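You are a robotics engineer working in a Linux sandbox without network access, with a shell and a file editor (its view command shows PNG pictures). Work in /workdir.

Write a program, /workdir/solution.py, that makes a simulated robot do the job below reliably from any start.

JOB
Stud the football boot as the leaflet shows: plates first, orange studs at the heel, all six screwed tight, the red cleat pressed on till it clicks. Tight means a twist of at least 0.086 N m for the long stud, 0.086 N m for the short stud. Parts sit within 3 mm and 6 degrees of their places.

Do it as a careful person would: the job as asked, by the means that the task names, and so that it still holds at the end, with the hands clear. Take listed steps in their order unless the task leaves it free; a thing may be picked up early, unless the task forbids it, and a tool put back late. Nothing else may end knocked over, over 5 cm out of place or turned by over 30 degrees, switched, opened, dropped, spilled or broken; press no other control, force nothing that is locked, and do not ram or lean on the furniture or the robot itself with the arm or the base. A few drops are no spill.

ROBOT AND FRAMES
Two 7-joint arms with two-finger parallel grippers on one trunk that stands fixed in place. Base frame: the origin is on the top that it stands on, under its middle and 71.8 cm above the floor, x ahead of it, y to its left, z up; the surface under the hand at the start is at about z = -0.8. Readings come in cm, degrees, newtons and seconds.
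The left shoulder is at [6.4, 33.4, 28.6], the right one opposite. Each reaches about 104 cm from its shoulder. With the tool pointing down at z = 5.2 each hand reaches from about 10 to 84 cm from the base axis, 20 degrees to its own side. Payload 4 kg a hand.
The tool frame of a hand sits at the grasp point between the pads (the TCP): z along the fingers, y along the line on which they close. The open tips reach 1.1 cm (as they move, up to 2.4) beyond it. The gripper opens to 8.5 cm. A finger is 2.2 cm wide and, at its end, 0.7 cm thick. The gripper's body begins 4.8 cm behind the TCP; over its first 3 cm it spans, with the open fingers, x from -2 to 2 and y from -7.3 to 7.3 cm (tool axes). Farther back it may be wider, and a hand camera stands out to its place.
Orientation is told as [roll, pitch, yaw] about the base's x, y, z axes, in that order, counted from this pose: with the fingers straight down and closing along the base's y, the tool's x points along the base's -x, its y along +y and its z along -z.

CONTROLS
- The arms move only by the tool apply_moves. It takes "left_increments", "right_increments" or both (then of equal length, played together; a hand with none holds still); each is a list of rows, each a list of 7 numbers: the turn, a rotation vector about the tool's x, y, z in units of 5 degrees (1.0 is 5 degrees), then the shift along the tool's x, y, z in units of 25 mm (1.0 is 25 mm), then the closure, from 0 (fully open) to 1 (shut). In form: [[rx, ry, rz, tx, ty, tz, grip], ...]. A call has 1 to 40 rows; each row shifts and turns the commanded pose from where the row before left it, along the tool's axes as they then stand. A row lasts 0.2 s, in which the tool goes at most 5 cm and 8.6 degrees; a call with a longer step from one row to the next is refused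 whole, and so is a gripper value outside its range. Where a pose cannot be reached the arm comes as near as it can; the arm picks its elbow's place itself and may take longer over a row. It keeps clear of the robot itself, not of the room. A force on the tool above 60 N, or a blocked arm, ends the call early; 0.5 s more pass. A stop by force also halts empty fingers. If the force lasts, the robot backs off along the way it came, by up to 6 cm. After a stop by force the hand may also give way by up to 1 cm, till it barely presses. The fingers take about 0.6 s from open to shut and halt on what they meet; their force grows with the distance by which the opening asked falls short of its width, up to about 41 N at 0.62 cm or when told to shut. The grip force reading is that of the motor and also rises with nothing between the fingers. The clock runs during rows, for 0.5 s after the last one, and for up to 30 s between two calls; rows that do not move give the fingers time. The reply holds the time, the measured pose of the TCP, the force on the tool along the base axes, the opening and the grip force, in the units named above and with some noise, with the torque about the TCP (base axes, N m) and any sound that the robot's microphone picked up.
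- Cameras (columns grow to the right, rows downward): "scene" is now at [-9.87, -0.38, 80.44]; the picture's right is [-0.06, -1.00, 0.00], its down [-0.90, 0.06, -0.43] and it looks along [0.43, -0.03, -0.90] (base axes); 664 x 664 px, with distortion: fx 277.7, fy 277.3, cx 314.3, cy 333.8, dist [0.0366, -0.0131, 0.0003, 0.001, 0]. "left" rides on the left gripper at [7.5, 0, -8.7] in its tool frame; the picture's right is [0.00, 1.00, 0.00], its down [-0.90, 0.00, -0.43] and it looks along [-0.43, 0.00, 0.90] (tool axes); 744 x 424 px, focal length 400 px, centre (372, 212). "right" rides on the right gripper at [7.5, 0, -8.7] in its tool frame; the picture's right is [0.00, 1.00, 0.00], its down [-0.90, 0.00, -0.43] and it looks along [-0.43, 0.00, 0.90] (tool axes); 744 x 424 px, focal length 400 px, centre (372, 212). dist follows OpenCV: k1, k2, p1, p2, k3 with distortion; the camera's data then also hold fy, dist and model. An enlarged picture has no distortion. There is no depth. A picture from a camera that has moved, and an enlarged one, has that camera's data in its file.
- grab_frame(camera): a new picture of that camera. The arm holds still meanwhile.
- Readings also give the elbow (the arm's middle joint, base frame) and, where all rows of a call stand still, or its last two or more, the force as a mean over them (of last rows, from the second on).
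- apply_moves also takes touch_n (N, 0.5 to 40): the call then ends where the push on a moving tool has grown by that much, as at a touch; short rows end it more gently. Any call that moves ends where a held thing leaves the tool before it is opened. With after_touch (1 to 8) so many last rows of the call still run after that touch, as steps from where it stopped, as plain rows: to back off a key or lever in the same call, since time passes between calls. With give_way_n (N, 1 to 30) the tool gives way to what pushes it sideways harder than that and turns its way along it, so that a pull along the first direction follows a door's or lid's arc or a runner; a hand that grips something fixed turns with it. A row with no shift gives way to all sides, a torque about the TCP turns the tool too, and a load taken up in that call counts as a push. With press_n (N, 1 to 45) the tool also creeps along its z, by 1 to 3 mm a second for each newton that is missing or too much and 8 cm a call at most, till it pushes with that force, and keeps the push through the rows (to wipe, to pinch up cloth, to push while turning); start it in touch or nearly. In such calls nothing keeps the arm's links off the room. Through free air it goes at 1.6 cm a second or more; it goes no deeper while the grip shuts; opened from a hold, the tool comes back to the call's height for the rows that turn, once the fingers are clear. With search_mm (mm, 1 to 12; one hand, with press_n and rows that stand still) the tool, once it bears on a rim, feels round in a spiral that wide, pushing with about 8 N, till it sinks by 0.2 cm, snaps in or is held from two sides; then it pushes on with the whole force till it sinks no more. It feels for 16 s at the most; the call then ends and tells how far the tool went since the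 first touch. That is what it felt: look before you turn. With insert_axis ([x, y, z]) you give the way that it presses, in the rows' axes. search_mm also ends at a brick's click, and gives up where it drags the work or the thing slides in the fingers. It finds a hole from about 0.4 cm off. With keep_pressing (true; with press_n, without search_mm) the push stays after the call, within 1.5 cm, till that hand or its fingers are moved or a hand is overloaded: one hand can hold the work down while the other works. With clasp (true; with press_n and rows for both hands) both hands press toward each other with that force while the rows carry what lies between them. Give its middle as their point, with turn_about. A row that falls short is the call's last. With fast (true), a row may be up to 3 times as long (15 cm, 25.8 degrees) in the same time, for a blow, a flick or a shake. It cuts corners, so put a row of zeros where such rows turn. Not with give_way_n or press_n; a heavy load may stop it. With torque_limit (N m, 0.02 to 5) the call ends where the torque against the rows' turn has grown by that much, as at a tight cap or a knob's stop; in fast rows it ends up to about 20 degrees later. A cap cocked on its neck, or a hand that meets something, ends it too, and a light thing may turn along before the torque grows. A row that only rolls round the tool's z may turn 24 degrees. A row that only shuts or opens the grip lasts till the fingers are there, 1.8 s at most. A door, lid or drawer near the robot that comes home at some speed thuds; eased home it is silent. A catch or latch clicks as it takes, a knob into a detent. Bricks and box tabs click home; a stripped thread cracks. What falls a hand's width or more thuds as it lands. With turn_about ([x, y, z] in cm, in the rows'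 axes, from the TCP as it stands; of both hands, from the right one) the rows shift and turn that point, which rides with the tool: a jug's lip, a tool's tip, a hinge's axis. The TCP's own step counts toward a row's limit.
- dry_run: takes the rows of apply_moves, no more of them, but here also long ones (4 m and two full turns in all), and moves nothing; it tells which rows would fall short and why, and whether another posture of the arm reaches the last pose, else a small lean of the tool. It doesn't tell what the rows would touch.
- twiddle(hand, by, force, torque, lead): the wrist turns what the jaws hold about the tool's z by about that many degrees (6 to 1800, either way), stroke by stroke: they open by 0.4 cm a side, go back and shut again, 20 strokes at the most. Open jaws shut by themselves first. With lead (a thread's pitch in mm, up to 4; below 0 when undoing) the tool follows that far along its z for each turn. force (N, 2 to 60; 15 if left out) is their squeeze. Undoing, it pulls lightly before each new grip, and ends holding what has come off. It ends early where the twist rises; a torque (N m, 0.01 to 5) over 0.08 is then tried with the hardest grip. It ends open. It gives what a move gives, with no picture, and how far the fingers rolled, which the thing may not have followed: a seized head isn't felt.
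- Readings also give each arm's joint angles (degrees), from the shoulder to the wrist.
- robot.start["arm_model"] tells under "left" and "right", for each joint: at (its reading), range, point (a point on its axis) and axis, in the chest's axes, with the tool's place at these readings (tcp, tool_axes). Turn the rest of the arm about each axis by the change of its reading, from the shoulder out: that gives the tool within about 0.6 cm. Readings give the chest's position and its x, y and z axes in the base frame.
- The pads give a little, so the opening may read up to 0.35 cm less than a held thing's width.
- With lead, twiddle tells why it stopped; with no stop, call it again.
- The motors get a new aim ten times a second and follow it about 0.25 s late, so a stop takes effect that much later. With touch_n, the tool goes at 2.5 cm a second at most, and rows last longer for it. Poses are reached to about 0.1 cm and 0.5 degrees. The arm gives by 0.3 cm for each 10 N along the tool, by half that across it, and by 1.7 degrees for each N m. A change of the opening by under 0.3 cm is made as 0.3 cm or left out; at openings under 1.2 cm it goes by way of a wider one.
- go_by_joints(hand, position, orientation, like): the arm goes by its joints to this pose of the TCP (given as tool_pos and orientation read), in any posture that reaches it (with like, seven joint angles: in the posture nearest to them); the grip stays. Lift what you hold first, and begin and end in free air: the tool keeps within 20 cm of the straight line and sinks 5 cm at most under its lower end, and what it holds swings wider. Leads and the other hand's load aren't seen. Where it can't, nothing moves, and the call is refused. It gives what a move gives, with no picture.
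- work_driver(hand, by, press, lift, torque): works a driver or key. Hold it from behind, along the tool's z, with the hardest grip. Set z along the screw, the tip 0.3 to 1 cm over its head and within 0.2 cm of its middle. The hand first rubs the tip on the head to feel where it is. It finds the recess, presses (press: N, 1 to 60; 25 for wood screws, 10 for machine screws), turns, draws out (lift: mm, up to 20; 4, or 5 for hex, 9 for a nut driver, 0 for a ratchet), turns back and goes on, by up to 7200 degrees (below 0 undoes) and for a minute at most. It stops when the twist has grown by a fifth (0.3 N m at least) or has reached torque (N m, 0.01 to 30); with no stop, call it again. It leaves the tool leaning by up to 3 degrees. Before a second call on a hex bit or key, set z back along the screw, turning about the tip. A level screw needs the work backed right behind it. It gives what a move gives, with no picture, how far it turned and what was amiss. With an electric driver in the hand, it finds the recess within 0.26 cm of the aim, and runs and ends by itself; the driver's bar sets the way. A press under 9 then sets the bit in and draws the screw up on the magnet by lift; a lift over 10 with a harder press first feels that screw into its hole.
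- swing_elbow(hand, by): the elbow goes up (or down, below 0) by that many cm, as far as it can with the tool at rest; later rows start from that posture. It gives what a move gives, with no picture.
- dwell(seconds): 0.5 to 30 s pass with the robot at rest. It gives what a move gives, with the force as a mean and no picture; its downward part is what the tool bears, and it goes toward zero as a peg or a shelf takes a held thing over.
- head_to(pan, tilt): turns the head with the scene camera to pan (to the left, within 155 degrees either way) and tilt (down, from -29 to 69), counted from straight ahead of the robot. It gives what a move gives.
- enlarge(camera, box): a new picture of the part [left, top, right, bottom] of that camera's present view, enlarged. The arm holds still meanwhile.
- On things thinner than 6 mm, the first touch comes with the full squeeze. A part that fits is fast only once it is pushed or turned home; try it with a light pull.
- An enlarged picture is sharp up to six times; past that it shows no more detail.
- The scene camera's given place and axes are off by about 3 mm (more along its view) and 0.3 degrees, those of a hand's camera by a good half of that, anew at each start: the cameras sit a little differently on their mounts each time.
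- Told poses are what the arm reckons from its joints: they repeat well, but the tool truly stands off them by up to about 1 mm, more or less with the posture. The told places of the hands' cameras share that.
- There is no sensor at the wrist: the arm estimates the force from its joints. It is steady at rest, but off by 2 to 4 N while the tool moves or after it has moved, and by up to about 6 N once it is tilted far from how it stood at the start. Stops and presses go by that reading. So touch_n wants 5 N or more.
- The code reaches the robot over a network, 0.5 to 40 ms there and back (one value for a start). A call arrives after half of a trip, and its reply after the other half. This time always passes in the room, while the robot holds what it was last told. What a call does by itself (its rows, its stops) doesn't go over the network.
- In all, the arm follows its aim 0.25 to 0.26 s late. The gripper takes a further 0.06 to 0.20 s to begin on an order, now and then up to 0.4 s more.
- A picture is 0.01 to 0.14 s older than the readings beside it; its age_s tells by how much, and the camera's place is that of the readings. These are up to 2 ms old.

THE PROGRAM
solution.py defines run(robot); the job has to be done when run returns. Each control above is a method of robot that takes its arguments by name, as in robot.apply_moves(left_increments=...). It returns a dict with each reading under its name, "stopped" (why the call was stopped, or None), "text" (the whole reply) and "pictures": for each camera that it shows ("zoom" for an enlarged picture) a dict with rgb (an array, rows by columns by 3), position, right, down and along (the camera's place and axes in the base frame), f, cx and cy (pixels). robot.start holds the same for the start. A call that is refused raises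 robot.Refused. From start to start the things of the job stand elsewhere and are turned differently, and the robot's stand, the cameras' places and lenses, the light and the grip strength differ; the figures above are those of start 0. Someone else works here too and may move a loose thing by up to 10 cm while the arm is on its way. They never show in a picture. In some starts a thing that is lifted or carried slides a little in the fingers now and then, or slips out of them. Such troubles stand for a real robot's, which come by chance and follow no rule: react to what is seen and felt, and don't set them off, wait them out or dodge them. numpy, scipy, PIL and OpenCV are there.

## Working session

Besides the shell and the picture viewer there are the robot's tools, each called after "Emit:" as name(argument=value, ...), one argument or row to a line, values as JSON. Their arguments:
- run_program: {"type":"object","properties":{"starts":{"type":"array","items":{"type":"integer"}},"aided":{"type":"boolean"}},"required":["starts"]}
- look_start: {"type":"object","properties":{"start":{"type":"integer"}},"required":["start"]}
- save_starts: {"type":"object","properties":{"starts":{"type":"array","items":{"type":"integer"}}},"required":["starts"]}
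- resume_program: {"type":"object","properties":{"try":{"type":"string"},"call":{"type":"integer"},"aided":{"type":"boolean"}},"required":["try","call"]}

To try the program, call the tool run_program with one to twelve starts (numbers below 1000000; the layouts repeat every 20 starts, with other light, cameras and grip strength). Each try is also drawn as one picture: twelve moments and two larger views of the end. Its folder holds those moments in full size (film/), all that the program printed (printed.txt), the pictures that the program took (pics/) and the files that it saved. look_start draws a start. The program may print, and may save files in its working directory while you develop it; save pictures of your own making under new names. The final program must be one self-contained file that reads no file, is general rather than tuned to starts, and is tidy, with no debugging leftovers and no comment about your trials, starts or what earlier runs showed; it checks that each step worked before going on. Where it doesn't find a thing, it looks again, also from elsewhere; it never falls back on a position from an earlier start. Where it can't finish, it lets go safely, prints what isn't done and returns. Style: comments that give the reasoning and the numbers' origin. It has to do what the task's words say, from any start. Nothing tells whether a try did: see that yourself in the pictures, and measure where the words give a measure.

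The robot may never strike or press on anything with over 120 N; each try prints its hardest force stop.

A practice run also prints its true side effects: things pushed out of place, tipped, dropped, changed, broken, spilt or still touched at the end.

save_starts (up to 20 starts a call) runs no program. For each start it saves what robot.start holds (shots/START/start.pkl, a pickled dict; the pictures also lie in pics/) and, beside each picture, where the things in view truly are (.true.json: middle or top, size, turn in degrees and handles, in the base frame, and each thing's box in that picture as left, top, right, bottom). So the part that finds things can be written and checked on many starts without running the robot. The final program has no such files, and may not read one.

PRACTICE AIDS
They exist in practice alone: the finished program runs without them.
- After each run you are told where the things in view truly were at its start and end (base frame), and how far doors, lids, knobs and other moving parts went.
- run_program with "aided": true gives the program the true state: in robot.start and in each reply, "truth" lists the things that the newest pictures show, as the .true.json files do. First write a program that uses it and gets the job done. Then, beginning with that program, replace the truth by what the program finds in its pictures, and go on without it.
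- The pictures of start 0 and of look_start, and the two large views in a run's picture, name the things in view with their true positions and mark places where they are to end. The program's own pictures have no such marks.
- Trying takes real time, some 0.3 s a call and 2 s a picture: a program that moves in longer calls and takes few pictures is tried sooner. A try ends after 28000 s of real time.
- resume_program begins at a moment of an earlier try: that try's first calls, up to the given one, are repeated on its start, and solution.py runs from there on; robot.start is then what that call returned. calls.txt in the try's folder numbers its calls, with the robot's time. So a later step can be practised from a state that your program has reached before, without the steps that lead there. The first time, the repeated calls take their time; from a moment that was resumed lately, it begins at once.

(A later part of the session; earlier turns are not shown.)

```bash
cd /workdir && ls && wc -l src/*.py && cat build.sh && cat src/x_log.py
```

```text
build.sh
dev.py
e1.py
e2.py
e3.py
ends.py
lint.py
mt.py
o1.txt
old
pics
runs
shots
solution.py
src
st.py
start0
sub.py
t13.py
t14.py
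t15.py
t16.py
t17.py
t7.py
t9.py
  142 src/a_base.py
  286 src/b_fit.py
  243 src/c_hand.py
   98 src/d_things.py
  175 src/e_parts.py
  231 src/f_scene.py
  192 src/g_plan.py
  106 src/h_spanner.py
  413 src/j_job.py
   36 src/x_collect.py
   65 src/x_log.py
 1987 total
#!/bin/bash
# build.sh dev [extra python]  |  build.sh final
cd /workdir
if [ "$1" = final ]; then cat src/[a-w]_*.py | grep -v '#DEV$' > solution.py
else (cat src/[a-w]_*.py src/x_log.py; echo "STOP=-1; SKIP=()"; echo "$2") > solution.py; fi
python -c "exec(open('solution.py').read())" && wc -l solution.py


import pickle, time, traceback
np.set_printoptions(precision=2,suppress=True,linewidth=250)
LOG=[]; TAG=['']; NOTES=[]; CALLS=[]; NOW=[0,0]
def note(*a):
    NOTES.append('%d %.0fs '%tuple(NOW)+' '.join(str(round(float(x),2)) if isinstance(x,(float,np.floating)) else ' '.join(str(x).replace('np.float64','').replace('array','').split()) for x in a))
class Spy:
    """Records pictures with poses for offline work."""
    def __init__(s,robot): s._r=robot; s.start=robot.start; s.Refused=robot.Refused; s.last=robot.start; s.truth=robot.start.get('truth'); s.n=0
    def near(s,p):
        if not s.truth: return ''
        t=min(s.truth,key=lambda t:np.linalg.norm(t['centre']-p)); return '%s %s y%s t%s'%(t['name'][:5],t['centre'],t.get('yaw'),t.get('tilt'))
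    def __getattr__(s,name):
        f=getattr(s._r,name)
        def g(**kw):
            try: r=f(**kw)
            except s.Refused as e:
                note('REFUSED',name,e); raise
            s.n+=1
            if r.get('truth'): s.truth=r['truth']
            if name in('grab_frame','enlarge'):
                pic=dict(list(r['pictures'].values())[0]); pic['rgb']=cv2.imencode('.png',np.asarray(pic['rgb']))[1]
                LOG.append(dict(tag=TAG[0],n=s.n,cam=kw['camera'],pic=pic,truth=r.get('truth'),read={k:v for k,v in s.last.items() if k.startswith(('left','right','clock'))}))
                CALLS.append('%d %s %s %s'%(s.n,name,kw['camera'],TAG[0]))
            else:
                s.last=r; h=kw.get('hand') or ('left' if 'left_increments' in kw else 'right')
                extra=[l[:330] for l in r['text'].split('\n') if not l.startswith(('left_','right_','chest','head','clock')) and 'joints allow' not in l]
                extra=['touch' if "as much as was asked" in l else l for l in extra if 'stops so far' not in l]
                CALLS.append(' '.join(map(str,[s.n,r['clock'],name[:5],h[0],len(kw.get(h+'_increments',[])),{k:v for k,v in kw.items() if k.endswith(('_n','_mm'))} or '',r[h+'_tool_pos'],r[h+'_orientation'],'F',r[h+'_force'],'g',r[h+'_finger_gap'],r[h+'_gripper_force'],'q',np.round(r[h+'_joint angles']).astype(int).tolist(),s.near(np.array(r[h+'_tool_pos'])-[0,0,2]),extra or ''])).replace(', ',','))
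                if [e for e in extra if e!='touch']: NOW[0]=s.n; note('TEXT',extra)
            NOW[:]=s.n,s.last['clock']
            return r
        return g
_run=run
STATES={}; STATE=None
SH=[SOLE,LEAFLET,STUD_BOARD,PLATE_BOARD]
def save_state(J):
    sc=J.scene
    STATES[J.robot.n]=pickle.dumps(dict(n=J.robot.n,hands=[{k:getattr(h,k) for k in('mount','white','aim_p','aim_R','opening')} for h in J.hands],
      scene={k:getattr(sc,k) for k in('table','mount','white')},places={SH.index(k):v for k,v in sc.places.items()},
      sites=[{k:getattr(s,k) for k in('filled','clicked','done','turned')} for s in sc.sites]))
_prep=Job.prepare
def prep(J):
    if not STATE: return _prep(J)
    import base64
    d=pickle.loads(base64.b64decode(STATE)); J.robot.n=d['n']
    for h,v in zip(J.hands,d['hands']): vars(h).update(v)
    for h,v in zip(J.scene.sites,d['sites']): vars(h).update(v)
    vars(J.scene).update(d['scene']); J.scene.places={SH[k]:v for k,v in d['places'].items()}
Job.prepare=prep
def saving(f):
    def g(J,*a):
        save_state(J); note('STATE',f.__name__); return f(J,*a)
    return g
Job.fit=saving(Job.fit); Job.is_on=saving(Job.is_on)
def run(robot):
    robot=Spy(robot); t0=time.time()
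    try: _run(robot)
    except Exception: print('\n'.join(l for l in traceback.format_exc().split('\n') if '^^' not in l)[-450:])
    st={k:v for k,v in robot.start.items() if k!='pictures'}
    pickle.dump(dict(start=st,log=LOG),open('log.pkl','wb'))
    pickle.dump(STATES,open('states.pkl','wb'))
    open('notes.txt','w').write('\n'.join(NOTES)+'\n'); open('trace.txt','w').write('\n'.join(CALLS)+'\n')
    print('clock',robot.last['clock'],'real',round(time.time()-t0),'cpu',round(time.process_time()))
```

```bash
cd /workdir && cat src/j_job.py
```

```text
# ---------------------------------------------------------------- the job

HOVER = 2.8     # held this far above its post, a part does not hide the post from the hand's camera


class Job:
    def __init__(self, robot):
        self.robot = robot
        self.hands = [Hand(robot, "right"), Hand(robot, "left")]
        self.scene = Scene(robot)
        self.grasp = None       # the grasp in force, if a hand holds a part

    # ------------------------------------------------------------ getting about

    def park(self, but=None):
        for hand in sorted(self.hands, key=lambda hand: hand.aim_p[2]):
            if hand is not but:
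                hand.park()

    def go(self, hand, p, R):
        """Go to a pose from above. The way across is the lowest clear one, so nothing can fall far."""
        self.park(but=hand)
        obstacles = self.scene.obstacles()
        posture = hand.chain.posture(p, R)
        for z in (9, 22, 25, 28, CRUISE):
            z = max(z, p[2], min(hand.aim_p[2], CRUISE))
            start, goal = at_height(hand.aim_p, max(z, hand.aim_p[2])), hand.chain.lifted(posture, p, R, z)
            if z >= CRUISE or goal is not None and all(
                    min(obstacles.room(*pose)) > 1.6 for pose in hand.route(start, at_height(p, z), R, goal)):
                break
        hand.travel(at_height(p, z), R, goal)
        if hand.aim_p[2] - p[2] > 0.2:
            hand.move(p, R)
        if np.linalg.norm(hand.p - p) > 0.6:
            raise Trouble(f"the {hand.name} hand was stopped on its way")

    def survey(self):
        self.park()
        self.scene.survey()

    def hands_for(self, spot):
        """The hands, the nearer first."""
        return sorted(self.hands, key=lambda hand: hand.reach(spot))

    # ------------------------------------------------------------ the boot

    def find_boot(self, hand):
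        scene = self.scene
        middle = scene.boot[:3]
        self.go(hand, *looking_at(middle, hand.easy_yaw(middle, scene.boot[3] + 90), CRUISE + 3))
        if not scene.find(hand.look(), SOLE, range(0, 360, 3), 0.5):
            raise Trouble("the boot is not where it was")

    def touch(self, hand, point, opening, above):
        """The height at which the finger tips meet something within `above` cm of a point on the boot."""
        R = down(hand.easy_yaw(point, self.scene.boot[3] + 90))
        self.go(hand, point + (TIP + above + 2) * UP, R)
        hand.set_jaws(opening)
        hand.move(point + (TIP + above) * UP, R)
        if not hand.feel(2 * above):
            raise Trouble("the fingers met nothing")
        return hand.p[2] - TIP

    def calibrate(self, hand):
        """Feel the sole's height, and learn how the hand's camera truly sits on its mount.

        The posts must come out at the same places from three sides and from higher up.
        """
        TAG[0] = "cal"  #DEV
        scene = self.scene
        self.find_boot(hand)
        hand.sole = self.touch(hand, scene.on_boot(ARCH), 1.3, above=1.3)
        hand.rise(5)
        hand.set_jaws(WIDE_OPEN)
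        pins = Shape(scene.pins(), spacing=0.08)
        marks = np.array([pin.mean(0) for pin in pins.solids])
        views, seen = [], []
        for side, height in ((-100, 10), (0, 10), (100, 10), (0, 28)):
            middle = scene.on_boot(marks.mean(0))
            self.go(hand, *looking_at(middle, hand.easy_yaw(middle) + side, scene.boot[2] + height))
            view = hand.look(middle, 16)
            pinned = scene.pin_boot(view, hand.sole)
            if not pinned or seen and np.linalg.norm(scene.on_boot(marks.mean(0)) - middle) > 1.5:
                raise Trouble("the boot's posts are not to be made out")
            views.append(view)
            seen.append(view.project(scene.on_boot(marks)))

        def locate(x, view):
            R, eye = view.corrected(x[4:])
            return R.T @ turn(UP, x[3]), R.T @ (x[:3] - eye)

        def misses(x):
            out = [view.pixels(placed([marks], *locate(x, view))[0]) - pixels for view, pixels in zip(views, seen)]
            return np.r_[np.ravel(out), (x - told) / spread]

        # The mount is off by about 0.2 cm and 0.2 degrees.
        told, spread = np.r_[scene.boot, np.zeros(6)], np.array([1, 1, FIXED, 3] + [0.2] * 6)
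        x = least_squares(misses, told).x
        x, shares = fit_edges([(view, pins, locate) for view in views], x, spread, [0.1, 0.07, 0.06, 0.06])
        note("cal", hand.name, x, shares)  #DEV
        if not shares.min() > 0.35:
            raise Trouble("the pictures of the boot do not agree")
        scene.places[SOLE], hand.mount = x[:4], x[4:]
        hand.white = scene.white_in(views[-1])

    def prepare(self):
        scene = self.scene
        self.survey()
        by_head, view = scene.boot[:3], scene.views[0]
        for hand in self.hands:
            if not hand.mount.any():
                self.calibrate(hand)
        error = scene.boot[:3] - view.on_level(view.project(by_head), scene.boot[2])
        note("head error", error, scene.white, [h.white for h in self.hands])  #DEV
        if np.linalg.norm(error) < 2:
            scene.mount[:3] += error @ view.R

    # ------------------------------------------------------------ fetching a part

    def viewpoints(self, hand, spot):
        """Two poses, best at right angles, from which the hand's camera sees a spot; or none."""
        obstacles, poses = self.scene.obstacles(), {}
        for yaw in range(0, 360, 20):
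            p, R = looking_at(spot, yaw, CRUISE)
            if obstacles.in_sight(spot, p + R @ CAMERA) and min(obstacles.room(p, R, WIDE_OPEN)) > 4:
                q = hand.chain.posture(p, R)
                if q is not None and min(arm.reach(p) for arm in self.hands) > 19:
                    poses[yaw] = p, R, strain(hand, q)
        pair = min(((a, b) for a, b in itertools.combinations(poses, 2) if abs(wrap(a - b)) >= 40), default=(),
                   key=lambda ab: abs(abs(wrap(ab[0] - ab[1])) - 90) / 40 + poses[ab[0]][2] + poses[ab[1]][2])
        return [poses[yaw][:2] for yaw in pair]

    def measure(self, kind, spot):
        """Look at a spot from two sides. Gives the part there, or None, and the views."""
        for hand in self.hands_for(spot):
            views = []
            for pose in self.viewpoints(hand, spot):
                self.go(hand, *pose)
                if hand.opening < WIDE_OPEN:
                    hand.set_jaws(WIDE_OPEN)
                views.append(hand.look(spot, 5 + 2 * kind.radius))
            if views:
                return (measure_plate if isinstance(kind, Plate) else measure_round)(views, kind, spot), views
        return None, []

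    def spots_to_try(self, kind):
        """Spots where the head saw the kind's colour; then those seen by a hand, from all round the boot."""
        scene = self.scene
        yield from scene.likely_spots(kind)[:4]
        for offset in ([12, 0, 0], [0, -22, 0], [0, 22, 0], [-12, 0, 0], [0, -44, 0], [0, 44, 0]):
            at = at_height(scene.boot, scene.table) + offset
            hand = self.hands_for(at)[0]
            self.go(hand, *looking_at(at, hand.easy_yaw(at), CRUISE))
            hand.set_jaws(WIDE_OPEN)
            scene.spot_parts(hand.look())
            yield from scene.likely_spots(kind)[:3]

    def find_part(self, kind):
        TAG[0] = "survey"  #DEV
        self.survey()
        note("loose", [(k.name[:5], *np.round(s, 1).tolist()) for k, s in self.scene.loose])  #DEV
        for spot in self.spots_to_try(kind):
            TAG[0] = "measure " + kind.name  #DEV
            part, views = self.measure(kind, spot)
            if part:
                self.scene.single_out(spot, part)
                return part, views
            self.scene.false.append((kind, spot))
            self.scene.loose = [item for item in self.scene.loose if item[1] is not spot]
        self.scene.false = [item for item in self.scene.false if item[0] is not kind]
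        raise Trouble(f"no loose {kind.name} is to be seen")

    def tool_over(self, hand, site, grasp):
        """The tool's axes for putting a part on its site."""
        heading = self.scene.boot[3]
        if isinstance(site.kind, Plate):
            heading += 180 * (grasp.frame[:, 0] @ level(heading) < 0)
        else:
            # Closing along the boot keeps the fingers off the plate's rib.
            heading = hand.easy_yaw(self.scene.on_boot(site.at), heading + 90)
        return turn(UP, heading) @ grasp.hold.R

    def pick(self, grasp, views):
        """Close on the part and lift it. Gives the part in the tool's frame."""
        hand, part, kind = grasp.hand, grasp.part, grasp.part.kind
        TAG[0] = "pick " + kind.name  #DEV
        self.park(but=hand)
        hand.set_jaws(grasp.opening)
        self.go(hand, grasp.p + 4 * UP, grasp.R)
        # A last look from near: someone may have moved the part meanwhile.
        lean = FIXED if part.tilt < 0.01 else 2
        near = hand.look(part.middle, 4 + 2 * kind.radius)
        now, share = fit_part(views + [near], part, [0.2, 0.2, 0.2, lean, lean, 5], [0.2, 0.12, 0.07, 0.07])
        note("near", now.middle, now.middle - part.middle, share, colour_share(near, now))  #DEV
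        if share < 0.2 or colour_share(near, now) < 0.3:
            raise Trouble(f"the {kind.name} is no longer where it was")
        p = grasp.p + now.middle - part.middle
        hand.settle(p + (kind.height + 0.3) * UP, grasp.R)
        if hand.feel(hand.p[2] - p[2], step=0.15) and hand.p[2] - p[2] > 0.25:
            raise Trouble(f"the fingers met something beside the {kind.name}")
        hand.set_jaws(0.0)
        note("closed", hand.p - p, hand.gap)  #DEV
        if not hand.holds(grasp.width):
            hand.set_jaws(grasp.opening)
            raise Trouble(f"the fingers missed the {kind.name}")
        # The closing jaws have squared the part up and centred it between them.
        held = Part(kind, grasp.hold.R.T, hand.R.T @ (now.t - hand.p) * [1, 0, 1])
        self.grasp = grasp
        # The parts weigh next to nothing: one that pulls back is caught on the boot.
        if hand.move(hand.aim_p + 1.5 * UP, step=0.25, touch_n=12):
            self.let_go(0.65)
            raise Trouble(f"the {kind.name} is stuck")
        return held

    def set_down(self):
        """Lower the held part till it touches, and let go."""
        grasp, hand = self.grasp, self.grasp.hand
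        p, R = grasp.release
        if hand.holds(grasp.width):
            self.go(hand, p + 1.5 * UP, R)
        if hand.holds(grasp.width) and hand.feel(1.6, step=0.08):
            hand.rise(0.05)
        note("set down", hand.p - p, hand.gap)  #DEV
        self.let_go(1.5)
        hand.rise(3, step=1.0)

    def let_go(self, play):
        self.grasp.hand.set_jaws(self.grasp.width + play)
        self.grasp = None

    def fetch(self, site):
        """Take a part for the site in a direct hold; one that has fallen over is stood up first."""
        kind, scene = site.kind, self.scene

        def liking(hand, grasp):
            if not grasp.hold.direct:
                return 0
            p, R = scene.on_boot(site.at) + (TIP + 1) * UP, self.tool_over(hand, site, grasp)
            q = obstacles.posture(hand, p, R) if obstacles.room(p, R, grasp.opening, (4, 10))[1] > 1.5 else None
            return -np.inf if q is None else -strain(hand, q)

        for _ in range(5):
            part, views = self.find_part(kind)
            obstacles = scene.obstacles()
            grasp = plan_grasp(obstacles, part, self.hands_for(part.t), liking)
            if grasp and not grasp.hold.direct:
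                grasp.release = plan_set_down(scene, obstacles, grasp, self.hands)
            grasp and note("grasp", grasp.hand.name, grasp.p, grasp.R[:, 2], grasp.R[:, 0], grasp.worth, grasp.opening, {k: v for k, v in vars(grasp.hold).items() if k not in ("R", "grip")}, obstacles.room(grasp.p, grasp.R, grasp.opening, WAY_DOWN), grasp.release and (grasp.release[0], grasp.release[1][:, 2]))  #DEV
            if grasp is None or grasp.release is None:
                raise Trouble(f"the fingers cannot get at the {kind.name}")
            held = self.pick(grasp, views)
            if grasp.hold.direct:
                return held
            self.set_down()
        raise Trouble(f"the {kind.name} does not stay upright")

    # ------------------------------------------------------------ putting it on

    def line_up(self, site, held):
        """Hover over the site and see in one picture how the part sits in the fingers and where the posts are.

        Gives the tool's pose that would have the part seated, and the part in the tool's frame.
        """
        scene, grasp, hand, kind = self.scene, self.grasp, self.grasp.hand, site.kind
        TAG[0] = "hover " + kind.name  #DEV

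        def seated():
            R = self.tool_over(hand, site, grasp)
            return scene.on_boot(site.at) - R @ held.t, R

        for _ in range(4):
            p, R = seated()
            if hand.holds(grasp.width):
                self.go(hand, p + (POST_HEIGHT + HOVER - site.at[2]) * UP, R)
            if not hand.holds(grasp.width):
                raise Trouble(f"the {kind.name} slipped out of the fingers")
            view = hand.look(scene.on_boot(site.at) + 1.5 * UP, 10)
            guess = held.moved(hand.R, hand.p)
            part, share = fit_held(view, guess, hand.R)
            note("in hand", hand.R.T @ (part.t - guess.t), part.middle, share, colour_share(view, part), hand.gap, self.robot.near(part.middle))  #DEV
            held = held.shifted(hand.R.T @ (part.t - guess.t))
            view.paint(view.free, part.solids, 0, 0.1 * view.scale(part.t))
            if not scene.pin_boot(view, hand.sole):
                self.find_boot(hand)
            elif np.linalg.norm(seated()[0] - p) < 0.5:
                return *seated(), held
        raise Trouble("the boot's posts are not to be made out")

    def put_on(self, site, held):
        """Lower the part over its posts or peg as far as it goes by itself, and let go."""
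        hand, kind = self.grasp.hand, site.kind
        top = (PEG_HEIGHT if kind is CLEAT else POST_HEIGHT) - site.at[2]
        rest = THREAD if site.plate else BEAD if kind is CLEAT else 0
        hand.clicked = False
        for _ in range(3):
            p, R, held = self.line_up(site, held)
            hand.settle(p + (top + 0.4) * UP, R)
            note("settled", hand.p - p)  #DEV
            hand.feel(top + 0.4 - rest + 0.2)
            note("touch", hand.p - p, hand.force)  #DEV
            on = hand.p[2] - p[2] < rest + 0.15
            if not on:
                on = hand.press(9, search_mm=3) and hand.p[2] - p[2] < rest + 0.4
                note("search", hand.p - p, hand.force)  #DEV
            if on:
                self.let_go(0.65)
                site.filled, site.turned, site.clicked = True, 0.0, hand.clicked
                return hand.rise(2.5, step=1.0)
            hand.rise(2.5, step=1.0)
        raise Trouble(f"the {kind.name} did not go on")

    def is_on(self, hand, site):
        """Look whether the part is at its site, and where the boot now is."""
        scene = self.scene
        TAG[0] = "check " + site.kind.name  #DEV
        for _ in range(2):
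            at = scene.on_boot(site.at)
            self.go(hand, *looking_at(at, hand.easy_yaw(at, scene.boot[3] + 90), at[2] + 10))
            hand.set_jaws(WIDE_OPEN)
            view = hand.look(at, 14)
            whole = view.free.copy()
            view.paint(view.free, site.part.moved(*scene.pose(SOLE)).solids, 0, 0.3 * view.scale(at))
            if scene.pin_boot(view, hand.sole):
                break
            self.find_boot(hand)
        else:
            raise Trouble("the boot is not to be made out from near")
        view.free, guess = whole, site.part.moved(*scene.pose(SOLE))
        part, share = fit_part([view], guess, [0.3, 0.3, FIXED, FIXED, FIXED, 20 if site.plate else 3],
                               [0.3, 0.2, 0.1, 0.07])
        note("is on", part.t - guess.t, share, colour_share(view, part), self.robot.near(part.middle))  #DEV
        return np.linalg.norm(part.t - guess.t) < 0.3 and share > 0.3 and colour_share(view, part) > 0.25

    def check_seat(self, hand, site):
        """Feel whether the part is right down."""
        top = self.scene.on_boot(site.at) + site.kind.height * UP
        excess = self.touch(hand, top, 0.0, above=0.8) - top[2]
        note("height", excess, site.clicked)  #DEV
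        hand.rise(3)
        if excess > 0.2:
            raise Trouble(f"the {site.name} stands {10 * excess:.1f} mm too high")

    def press_home(self, hand, site):
        """Push on the cleat's top with the shut fingers; push fits take up to 45 N."""
        self.touch(hand, self.scene.on_boot(site.at) + site.kind.height * UP, 0.0, above=0.8)
        for force in (25, 45, 45):
            if not hand.clicked:
                hand.press(force)
        site.clicked = hand.clicked
        hand.rise(3)
        if not site.clicked:
            raise Trouble("the cleat did not click")

    def fit(self, site):
        hand = self.hands[0]
        if not site.filled:
            held = self.fetch(site)
            hand = self.grasp.hand
            self.put_on(site, held)
        self.confirm(hand, site)
        if site.plate:
            hand.set_jaws(Spanner.LOOSE)
            post = self.scene.on_boot(site.at)
            self.go(hand, post + (TIP + 3) * UP, down(hand.easy_yaw(post)))
            Spanner(hand, self.scene, site).tighten()
            self.confirm(hand, site)
        if site.kind is CLEAT and not site.clicked:
            self.press_home(hand, site)
        if not isinstance(site.kind, Plate):
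            self.check_seat(hand, site)
        site.done = True

    def confirm(self, hand, site):
        if not self.is_on(hand, site):
            site.filled = site.clicked = site.done = False
            raise Trouble(f"the {site.name} is not in its place")

    def make_safe(self):
        """Put down whatever is still held."""
        if self.grasp:
            self.grasp.hand.rise(3)
            try:
                self.set_down()
            except Trouble:
                self.grasp.hand.feel(40, step=0.15)
                self.let_go(1.5)

    def persist(self, step, *arguments):
        """Try a step several times. Gives None once it has worked, else what went wrong last."""
        for _ in range(4):
            try:
                return step(*arguments)
            except (Trouble, self.robot.Refused) as trouble:
                reason = str(trouble)
                print("Trouble:", reason[:150])
                note("TROUBLE", reason)  #DEV
                self.make_safe()
        return reason

    def run(self):
        if self.persist(self.prepare) is None:
            for site in self.scene.sites:
                if site is not self.scene.sites[STOP] and self.scene.sites.index(site) in SKIP: continue  #DEV
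                note("SITE", site.name)  #DEV
                self.persist(self.fit, site)
                if site is self.scene.sites[STOP]: break  #DEV
        self.park()


def run(robot):
    Job(robot).run()
```

```bash
cd /workdir && cat src/h_spanner.py src/c_hand.py
```

```text
# ---------------------------------------------------------------- screwing

class Spanner:
    """A hand at work on a stud that stands on its post.

    While the collar stands higher than the plate's rib, the wrist makes long strokes above the
    rib; after that, short ones beside it. The torque reading is too coarse to tell 0.086 N m,
    so the jaws serve as a slipping clutch. Squeezing with 19 N they are forced apart by the
    collar's corners at 0.15 N m, with 41 N at 0.37; so at 26 N that takes about 0.2 N m, well
    over what is asked and well under what the thread bears. It shows in their opening.
    """

    LOOSE = 2.35        # the collar measures 1.8 cm over its corners
    SQUEEZE = 26.0
    FORCED = 0.065      # the opening reads in steps of up to 0.05 cm; from flats to corners it grows by 0.14
    ASIDE = 0.3         # beside the rib, the pads' middle stays this far outside the post

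    def __init__(self, hand, scene, site):
        self.hand, self.site = hand, site
        _, self.width, (_, self.collar) = site.kind.grips[0]
        self.post = scene.on_boot(site.at)
        outward = self.post - scene.on_boot(site.at * [1, 0, 1])
        self.beside = hand.easy_yaw(self.post, heading_of(outward))
        self.outward = np.sign(level(self.beside) @ outward)
        self.middle = self.yaw = hand.easy_yaw(self.post)
        self.tips, self.aside, self.shut = 3.0, 0.0, self.width - 0.45
        # How far the open fingers can swing before a pad's corner comes within 0.2 cm of the rib.
        corner = np.array([1.1 - self.ASIDE, self.LOOSE / 2 + 0.7])
        share = (site.plate.half - 0.4 - 0.2) / np.linalg.norm(corner)
        self.swing = 67.5 if share > 1 else np.degrees(np.arcsin(share) - np.arctan2(*corner))

    def pose(self, yaw, tips):
        return self.post + self.aside * self.outward * level(yaw) + (tips + TIP) * UP, down(yaw)

    def roll(self, by, lead=0.0):
        """Turn about the post; rows that do not shift may turn faster."""
        count = int(abs(by) / (7.9 if self.aside else 11.3)) + 1
        poses = [(*self.pose(self.yaw + angle, self.tips + lead * angle / 360), self.hand.opening)
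                 for angle in by * np.r_[np.arange(1, count + 1) / count, 1]]
        self.yaw, self.tips = self.yaw + by, self.tips + lead * by / 360
        if self.hand.play(poses):
            raise Trouble(f"turning the {self.site.name} was stopped")

    def shift(self, tips, aside):
        self.tips, self.aside = tips, aside
        self.hand.trim()
        self.hand.move(*self.pose(self.yaw, tips), step=0.4)

    def take_hold(self):
        """Go back with open jaws and grip anew. Gives the degrees that this stroke may turn."""
        hand, to_go = self.hand, self.site.to_go
        over_rib = RIB_HEIGHT - PLATE_THICKNESS + 0.06 + min(to_go, 0.06)
        # With less than 0.25 cm of the collar between them, the tips slip off.
        if to_go + self.collar - over_rib > 0.25:
            self.shift(over_rib, 0.0)
            middle, swing = self.middle, 135
        else:
            if not self.aside:
                self.roll(self.beside - self.yaw)
            self.shift(to_go + 0.2, self.ASIDE)
            middle, swing = self.beside, self.swing
        self.roll(middle + swing - self.yaw)
        hand.set_jaws(self.shut)
        if not hand.holds(self.width):
            raise Trouble(f"the {self.site.name} is not between the fingers")
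        return 2 * swing

    def stroke(self, forced):
        """One stroke, which ends early if the opening grows by `forced`. Gives the openings read."""
        hand, site = self.hand, self.site
        span = self.take_hold()
        # From two thirds of a turn before the seat on, read the opening every 11 degrees.
        near = forced < self.FORCED or (site.to_go / PITCH - 2 / 3) * 360 < span
        steps, gaps = round(span / 11.3) if near else 1, [hand.gap]
        while len(gaps) <= steps and not self.is_forced(gaps, forced):
            site.turned += span / steps
            self.roll(-span / steps, PITCH * (site.to_go > 0))
            gaps.append(hand.gap)
        note("stroke", round(site.turned), gaps, hand.squeeze, hand.p - self.pose(self.yaw, self.tips)[0], hand.force, hand.robot.near(self.post + UP))  #DEV
        # A pull along the closing line means that the post is off the jaws' middle; the arm gives 0.015 cm a newton.
        pull = hand.force @ hand.R[:, 1]
        if abs(pull) > 6:
            self.post = self.post + 0.015 * pull * hand.R[:, 1]
        # The squeeze grows by 41 N over 0.62 cm.
        self.shut -= 0.5 * (self.SQUEEZE - hand.squeeze) * 0.62 / 41
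        hand.set_jaws(self.LOOSE)
        return gaps

    def is_forced(self, gaps, forced):
        return gaps[-1] - min(gaps) > forced and gaps[-1] > self.width

    def tighten(self):
        forced = self.FORCED
        try:
            while self.site.turned < 1.6 * 360 * THREAD / PITCH:
                gaps = self.stroke(forced)
                if self.is_forced(gaps, forced):
                    return
                # Jaws that slid from the corners onto the flats begin the next stroke already a little parted.
                forced = self.FORCED / 2 if np.ptp(gaps) > self.FORCED else self.FORCED
            raise Trouble(f"the {self.site.name} turns without getting tight")
        finally:
            self.hand.set_jaws(self.LOOSE)
            self.hand.rise(3)


# ---------------------------------------------------------------- a hand

WIDE_OPEN = 8.5
TIP = 2.45      # the finger tips touch this far beyond the TCP at openings under 3 cm
CRUISE = 33.0   # at this TCP height the tips clear the leaflet, the tallest thing at 26.5 cm
CAMERA = np.array([7.5, 0, -8.7])


def finger_solids(opening):
    """Pads, their backing and the linkage in the tool's frame, as the cameras show them."""
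    h = opening / 2
    pad = np.vstack([box([-x, x], [h, h + 0.7], [z])
                     for x, z in ((0.8, TIP), (1.02, TIP - 0.1), (1.1, TIP - 0.3), (1.1, -1.2))])
    backing = box([-1.1, 1.1], [h, h + 1.4], [1.3, -1.2])
    linkage = np.vstack([box([-1.9, 1.9], [h, h + 2.7], [-1.2]), box([-2, 2], [0, 7], [-6.3, -8.2])])
    return [solid * [1, side, 1] for solid in (pad, backing, linkage) for side in (-1, 1)]


@functools.lru_cache(maxsize=None)
def hand_points(opening):
    """Points all over the hand, up to the wrist; the bulky pieces are taken 0.5 cm larger."""
    pieces = finger_solids(opening) + [
        lathe([(4.2, -7.5), (4.2, -13)], 12), lathe([(5.2, -13), (6.5, -37)], 12),
        box([-5.7, 0], [-2.5, 2.5], [-8.4, -13]),       # the camera's clamp
        box([0, 11], [-3, 3], [-7.5, -12]),             # the camera
        box([0, 8.7], [-5, 5], [-13.3, -17.5])]         # the arm's own camera housing
    return np.vstack([surface_points(solid, spacing)
                      for solid, spacing in zip(pieces, [0.6] * 2 + [1.0] * 2 + [2.5] * 7)])


class Hand:
    """An arm with its gripper and camera.

    p and R are the measured pose; aim_p and aim_R the commanded one, from which rows go on.
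    """

    def __init__(self, robot, name):
        self.robot, self.name = robot, name
        self.chain = Chain(robot.start["arm_model"][name], np.array(robot.start["chest position"]))
        self.foot = at_height(self.chain.points[0], 0)
        self.mount, self.white = np.zeros(6), np.ones(3)
        self.sole = None        # the sole's height as this arm reckons it
        self.clicked = False
        self.read(robot.start)
        self.aim_p, self.aim_R, self.opening = self.p, self.R, WIDE_OPEN

    def read(self, reply):
        def reading(key):
            return np.array(reply[f"{self.name}_{key}"], float)

        self.p, self.q = reading("tool_pos"), reading("joint angles")
        self.R = Rotation.from_euler("xyz", reading("orientation"), True).as_matrix() @ FINGERS_DOWN
        self.gap, self.squeeze = float(reading("finger_gap")), float(reading("gripper_force"))
        self.force = reading("force")
        self.clicked |= bool(re.search("heard.*(snap|click)", reply["text"]))

    def call(self, control, **arguments):
        """Use one of the robot's controls. Tells why it stopped early, if it did."""
        try:
            reply = control(**arguments)
        except self.robot.Refused:
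            self.aim_p, self.aim_R = self.p, self.R
            raise
        self.read(reply)
        if reply["stopped"]:
            self.aim_p, self.aim_R = self.p, self.R
        return reply["stopped"]

    def bearing(self, p):
        return heading_of(p - self.foot)

    def easy_yaw(self, p, near=None):
        """The yaw at p with the last joint in mid-range, or the nearest to it of near and its opposite."""
        middle = self.bearing(p) + 180
        return middle if near is None else middle + wrap(near - middle, 180)

    def reach(self, p):
        return np.linalg.norm((p - self.foot)[:2])

    def play(self, poses, **options):
        """Go through (place, axes, opening) poses, one to a row."""
        for first in range(0, len(poses), 40):
            rows = []
            for p, R, opening in poses[first:first + 40]:
                rows.append(np.r_[turn_between(self.aim_R, R) / 5,
                                  self.aim_R.T @ (p - self.aim_p) / 2.5,
                                  np.clip(1 - opening / WIDE_OPEN, 0, 1)].tolist())
                self.aim_p, self.aim_R, self.opening = p, R, opening
            stopped = self.call(self.robot.apply_moves, **{self.name + "_increments": rows}, **options)
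            if stopped:
                return stopped
        return None

    def move(self, p, R=None, step=3.0, opening=None, **options):
        """Go along a straight line. 8 degrees a row stay under the limit of 8.6.

        Something leaving the fingers stops the call but not the move; their opening tells of it.
        """
        R, opening = self.aim_R if R is None else R, self.opening if opening is None else opening
        for _ in range(2):
            whole = turn_between(self.aim_R, R)
            count = int(max(np.linalg.norm(p - self.aim_p) / step, np.linalg.norm(whole) / 8)) + 1
            stopped = self.play([(self.aim_p + (p - self.aim_p) * s, self.aim_R @ turn_by(whole * s), opening)
                                 for s in np.r_[np.arange(1, count + 1) / count, 1]], **options)
            if not stopped or "left the tool" not in stopped:
                break
        return stopped

    def rise(self, by, step=3.0):
        self.move(self.aim_p + by * UP, step=step)

    def settle(self, p, R):
        """Go to a pose and take out the millimetre that the joints' friction leaves."""
        self.move(p, R, step=1.0)
        for gain, near in ((0.8, 0.03), (0.5, 0.04), (0.4, 0.04), (0.4, 0.05), (0.3, 0.06), (0.3, 0.07)):
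            miss = (p - self.p) * [1, 1, 0.7]
            if not near < np.linalg.norm(miss) < 0.5:
                break
            self.move(self.aim_p + gain * miss)

    def trim(self):
        """Draw the reckoned aim toward the measured pose, so that no error adds up over the job."""
        self.aim_p = self.aim_p + 0.3 * (self.p - self.aim_p)
        self.aim_R = self.aim_R @ turn_by(0.3 * turn_between(self.aim_R, self.R))

    def set_jaws(self, opening):
        self.move(self.aim_p, opening=opening)

    def holds(self, width):
        return abs(self.gap - width) < 0.3

    def feel(self, depth, step=0.05):
        """Go down by up to depth cm; True if something stops the tool on the way.

        The force reading lags, so only slow rows end gently. It also jumps by some newtons when
        the joints turn round, so a stop counts as a touch only when a second push gets no farther.
        """
        goal, R, before = self.aim_p - depth * UP, self.aim_R, np.inf
        for force in (5, 5, 6, 7, 7, 8):
            stopped = self.move(goal, R, step, touch_n=force)
            if not stopped:
                return False
            if "row's line" in stopped:
                self.aim_p, self.aim_R = at_height(goal, self.p[2]), R
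            if before - self.p[2] < 0.04:
                break
            before, step = self.p[2], 0.05
        return True

    def press(self, force, **options):
        """Push straight down with that force, then ease off."""
        stopped = self.play([(self.aim_p, self.aim_R, self.opening)] * 10, press_n=force,
                            insert_axis=(-self.aim_R[2]).tolist(), **options)
        self.aim_p, self.aim_R = self.p, self.R
        return stopped

    def route(self, start, p, R, goal):
        """Poses on an arc round the arm's foot, turning as an even run of the joints to goal would."""
        q = self.q
        trims = [turn_between(self.chain.forward(a)[1], b) for a, b in ((q, self.aim_R), (goal, R))]
        first, last = (np.array([self.reach(v), self.bearing(v), v[2]]) for v in (start, p))

        def pose(s):
            reach, bearing, z = first + s * (last - first)
            axes = self.chain.forward(q + s * (goal - q))[1] @ turn_by((1 - s) * trims[0] + s * trims[1])
            return self.foot + reach * level(bearing) + z * UP, axes, self.opening

        tenths = [pose(s) for s in np.linspace(0, 1, 11)]
        rows = 10 * max(max(np.linalg.norm(b[0] - a[0]) / 4, np.linalg.norm(turn_between(a[1], b[1])) / 7.5)
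                        for a, b in zip(tenths, tenths[1:]))
        # Where a joint has to go faster than 9 degrees a row, the arm helps out by swinging its elbow.
        count = int(max(rows, np.abs(goal - q).max() / 9)) + 1
        return [pose(s) for s in np.r_[np.arange(1, count + 1) / count, 1]]

    def by_joints(self, p, R, goal):
        """Change the arm's posture; the tool may sink by 5 cm on the way, so it goes higher first."""
        self.rise(max(CRUISE + 5 - self.aim_p[2], 0))
        p = at_height(p, max(p[2], CRUISE + 5))
        angles = Rotation.from_matrix(R @ FINGERS_DOWN).as_euler("xyz", True)
        with contextlib.suppress(self.robot.Refused):
            if not self.call(self.robot.go_by_joints, hand=self.name, position=p.tolist(),
                             orientation=angles.tolist(), like=goal.tolist()):
                self.aim_p, self.aim_R = p, R

    def raise_elbow(self):
        """Rolling the tool makes the elbow creep sideways; swing it back to the top."""
        joints = self.chain.forward(self.q)[2]
        if abs((joints[3] - self.foot) @ level(self.bearing(joints[5]) + 90)) > 6:
            with contextlib.suppress(self.robot.Refused):
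                self.call(self.robot.swing_elbow, hand=self.name, by=15)

    def travel(self, p, R, goal):
        """Rise to the height of p, then go across to it through free air, into the posture goal."""
        if goal is None:
            raise Trouble(f"the {self.name} hand cannot reach {np.round(p, 1)}")
        stuck = False
        for _ in range(3):
            if p[2] - self.aim_p[2] > 0.5:
                self.rise(p[2] - self.aim_p[2])
            self.raise_elbow()
            if stuck or abs(goal[2] - self.q[2]) > 80 or goal[5] * self.q[5] < 0:
                self.by_joints(p, R, goal)
            stopped = self.play(self.route(self.aim_p, p, R, goal))
            if np.linalg.norm(self.p - p) < 1 and np.linalg.norm(turn_between(self.R, R)) < 3:
                return self.trim()
            self.aim_p, self.aim_R, stuck = self.p, self.R, not stopped
        raise Trouble(f"the {self.name} hand did not get to {np.round(p, 1)}")

    def park(self):
        """Wait at the arm's own side, clear of the other arm and of the head camera's view."""
        side = np.sign(self.foot[1])
        place = self.foot + 42 * level(45 * side) + 38 * UP
        if np.linalg.norm(self.aim_p - place) > 1:
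            R = down(self.easy_yaw(place))
            self.travel(place, R, self.chain.posture(place, R))

    def look(self, at=None, across=None):
        """A picture from the hand's camera, enlarged to show `across` cm around the point `at`."""
        if at is None:
            picture = self.robot.grab_frame(camera=self.name)["pictures"][self.name]
        else:
            # The camera's place, axes, focal length and picture size are those of the robot's data.
            x, y, z = self.R.T @ (at - self.p) - CAMERA
            depth = 0.903 * z - 0.43 * x
            middle = 400 * np.array([y, -0.903 * x - 0.43 * z]) / depth + [372, 212]
            half = np.array([372, 212]) * np.clip(400 * across / depth / 424, 1 / 6, 0.95)
            middle = np.clip(middle, half, [744, 424] - half)
            window = np.round(np.r_[middle - half, middle + half]).astype(int).tolist()
            picture = self.robot.enlarge(camera=self.name, box=window)["pictures"]["zoom"]
        view = View(picture, self.mount, self.white)
        # Wide open, the fingers draw back by 1.3 cm.
        back = 1.3 * (self.gap / WIDE_OPEN) ** 3 * self.R[:, 2]
        view.paint(view.free, placed(finger_solids(self.gap), self.R, self.p - back), 0, 0.1 * view.scale(self.p))
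        return view


def looking_at(point, yaw, z):
    """Pose at height z from which the camera, 25.5 degrees off the fingers, has the point in its middle."""
    R = down(yaw)
    eye = point + (z - CAMERA[2] - point[2]) * (UP - 0.477 * level(yaw))
    return eye - R @ CAMERA, R
```

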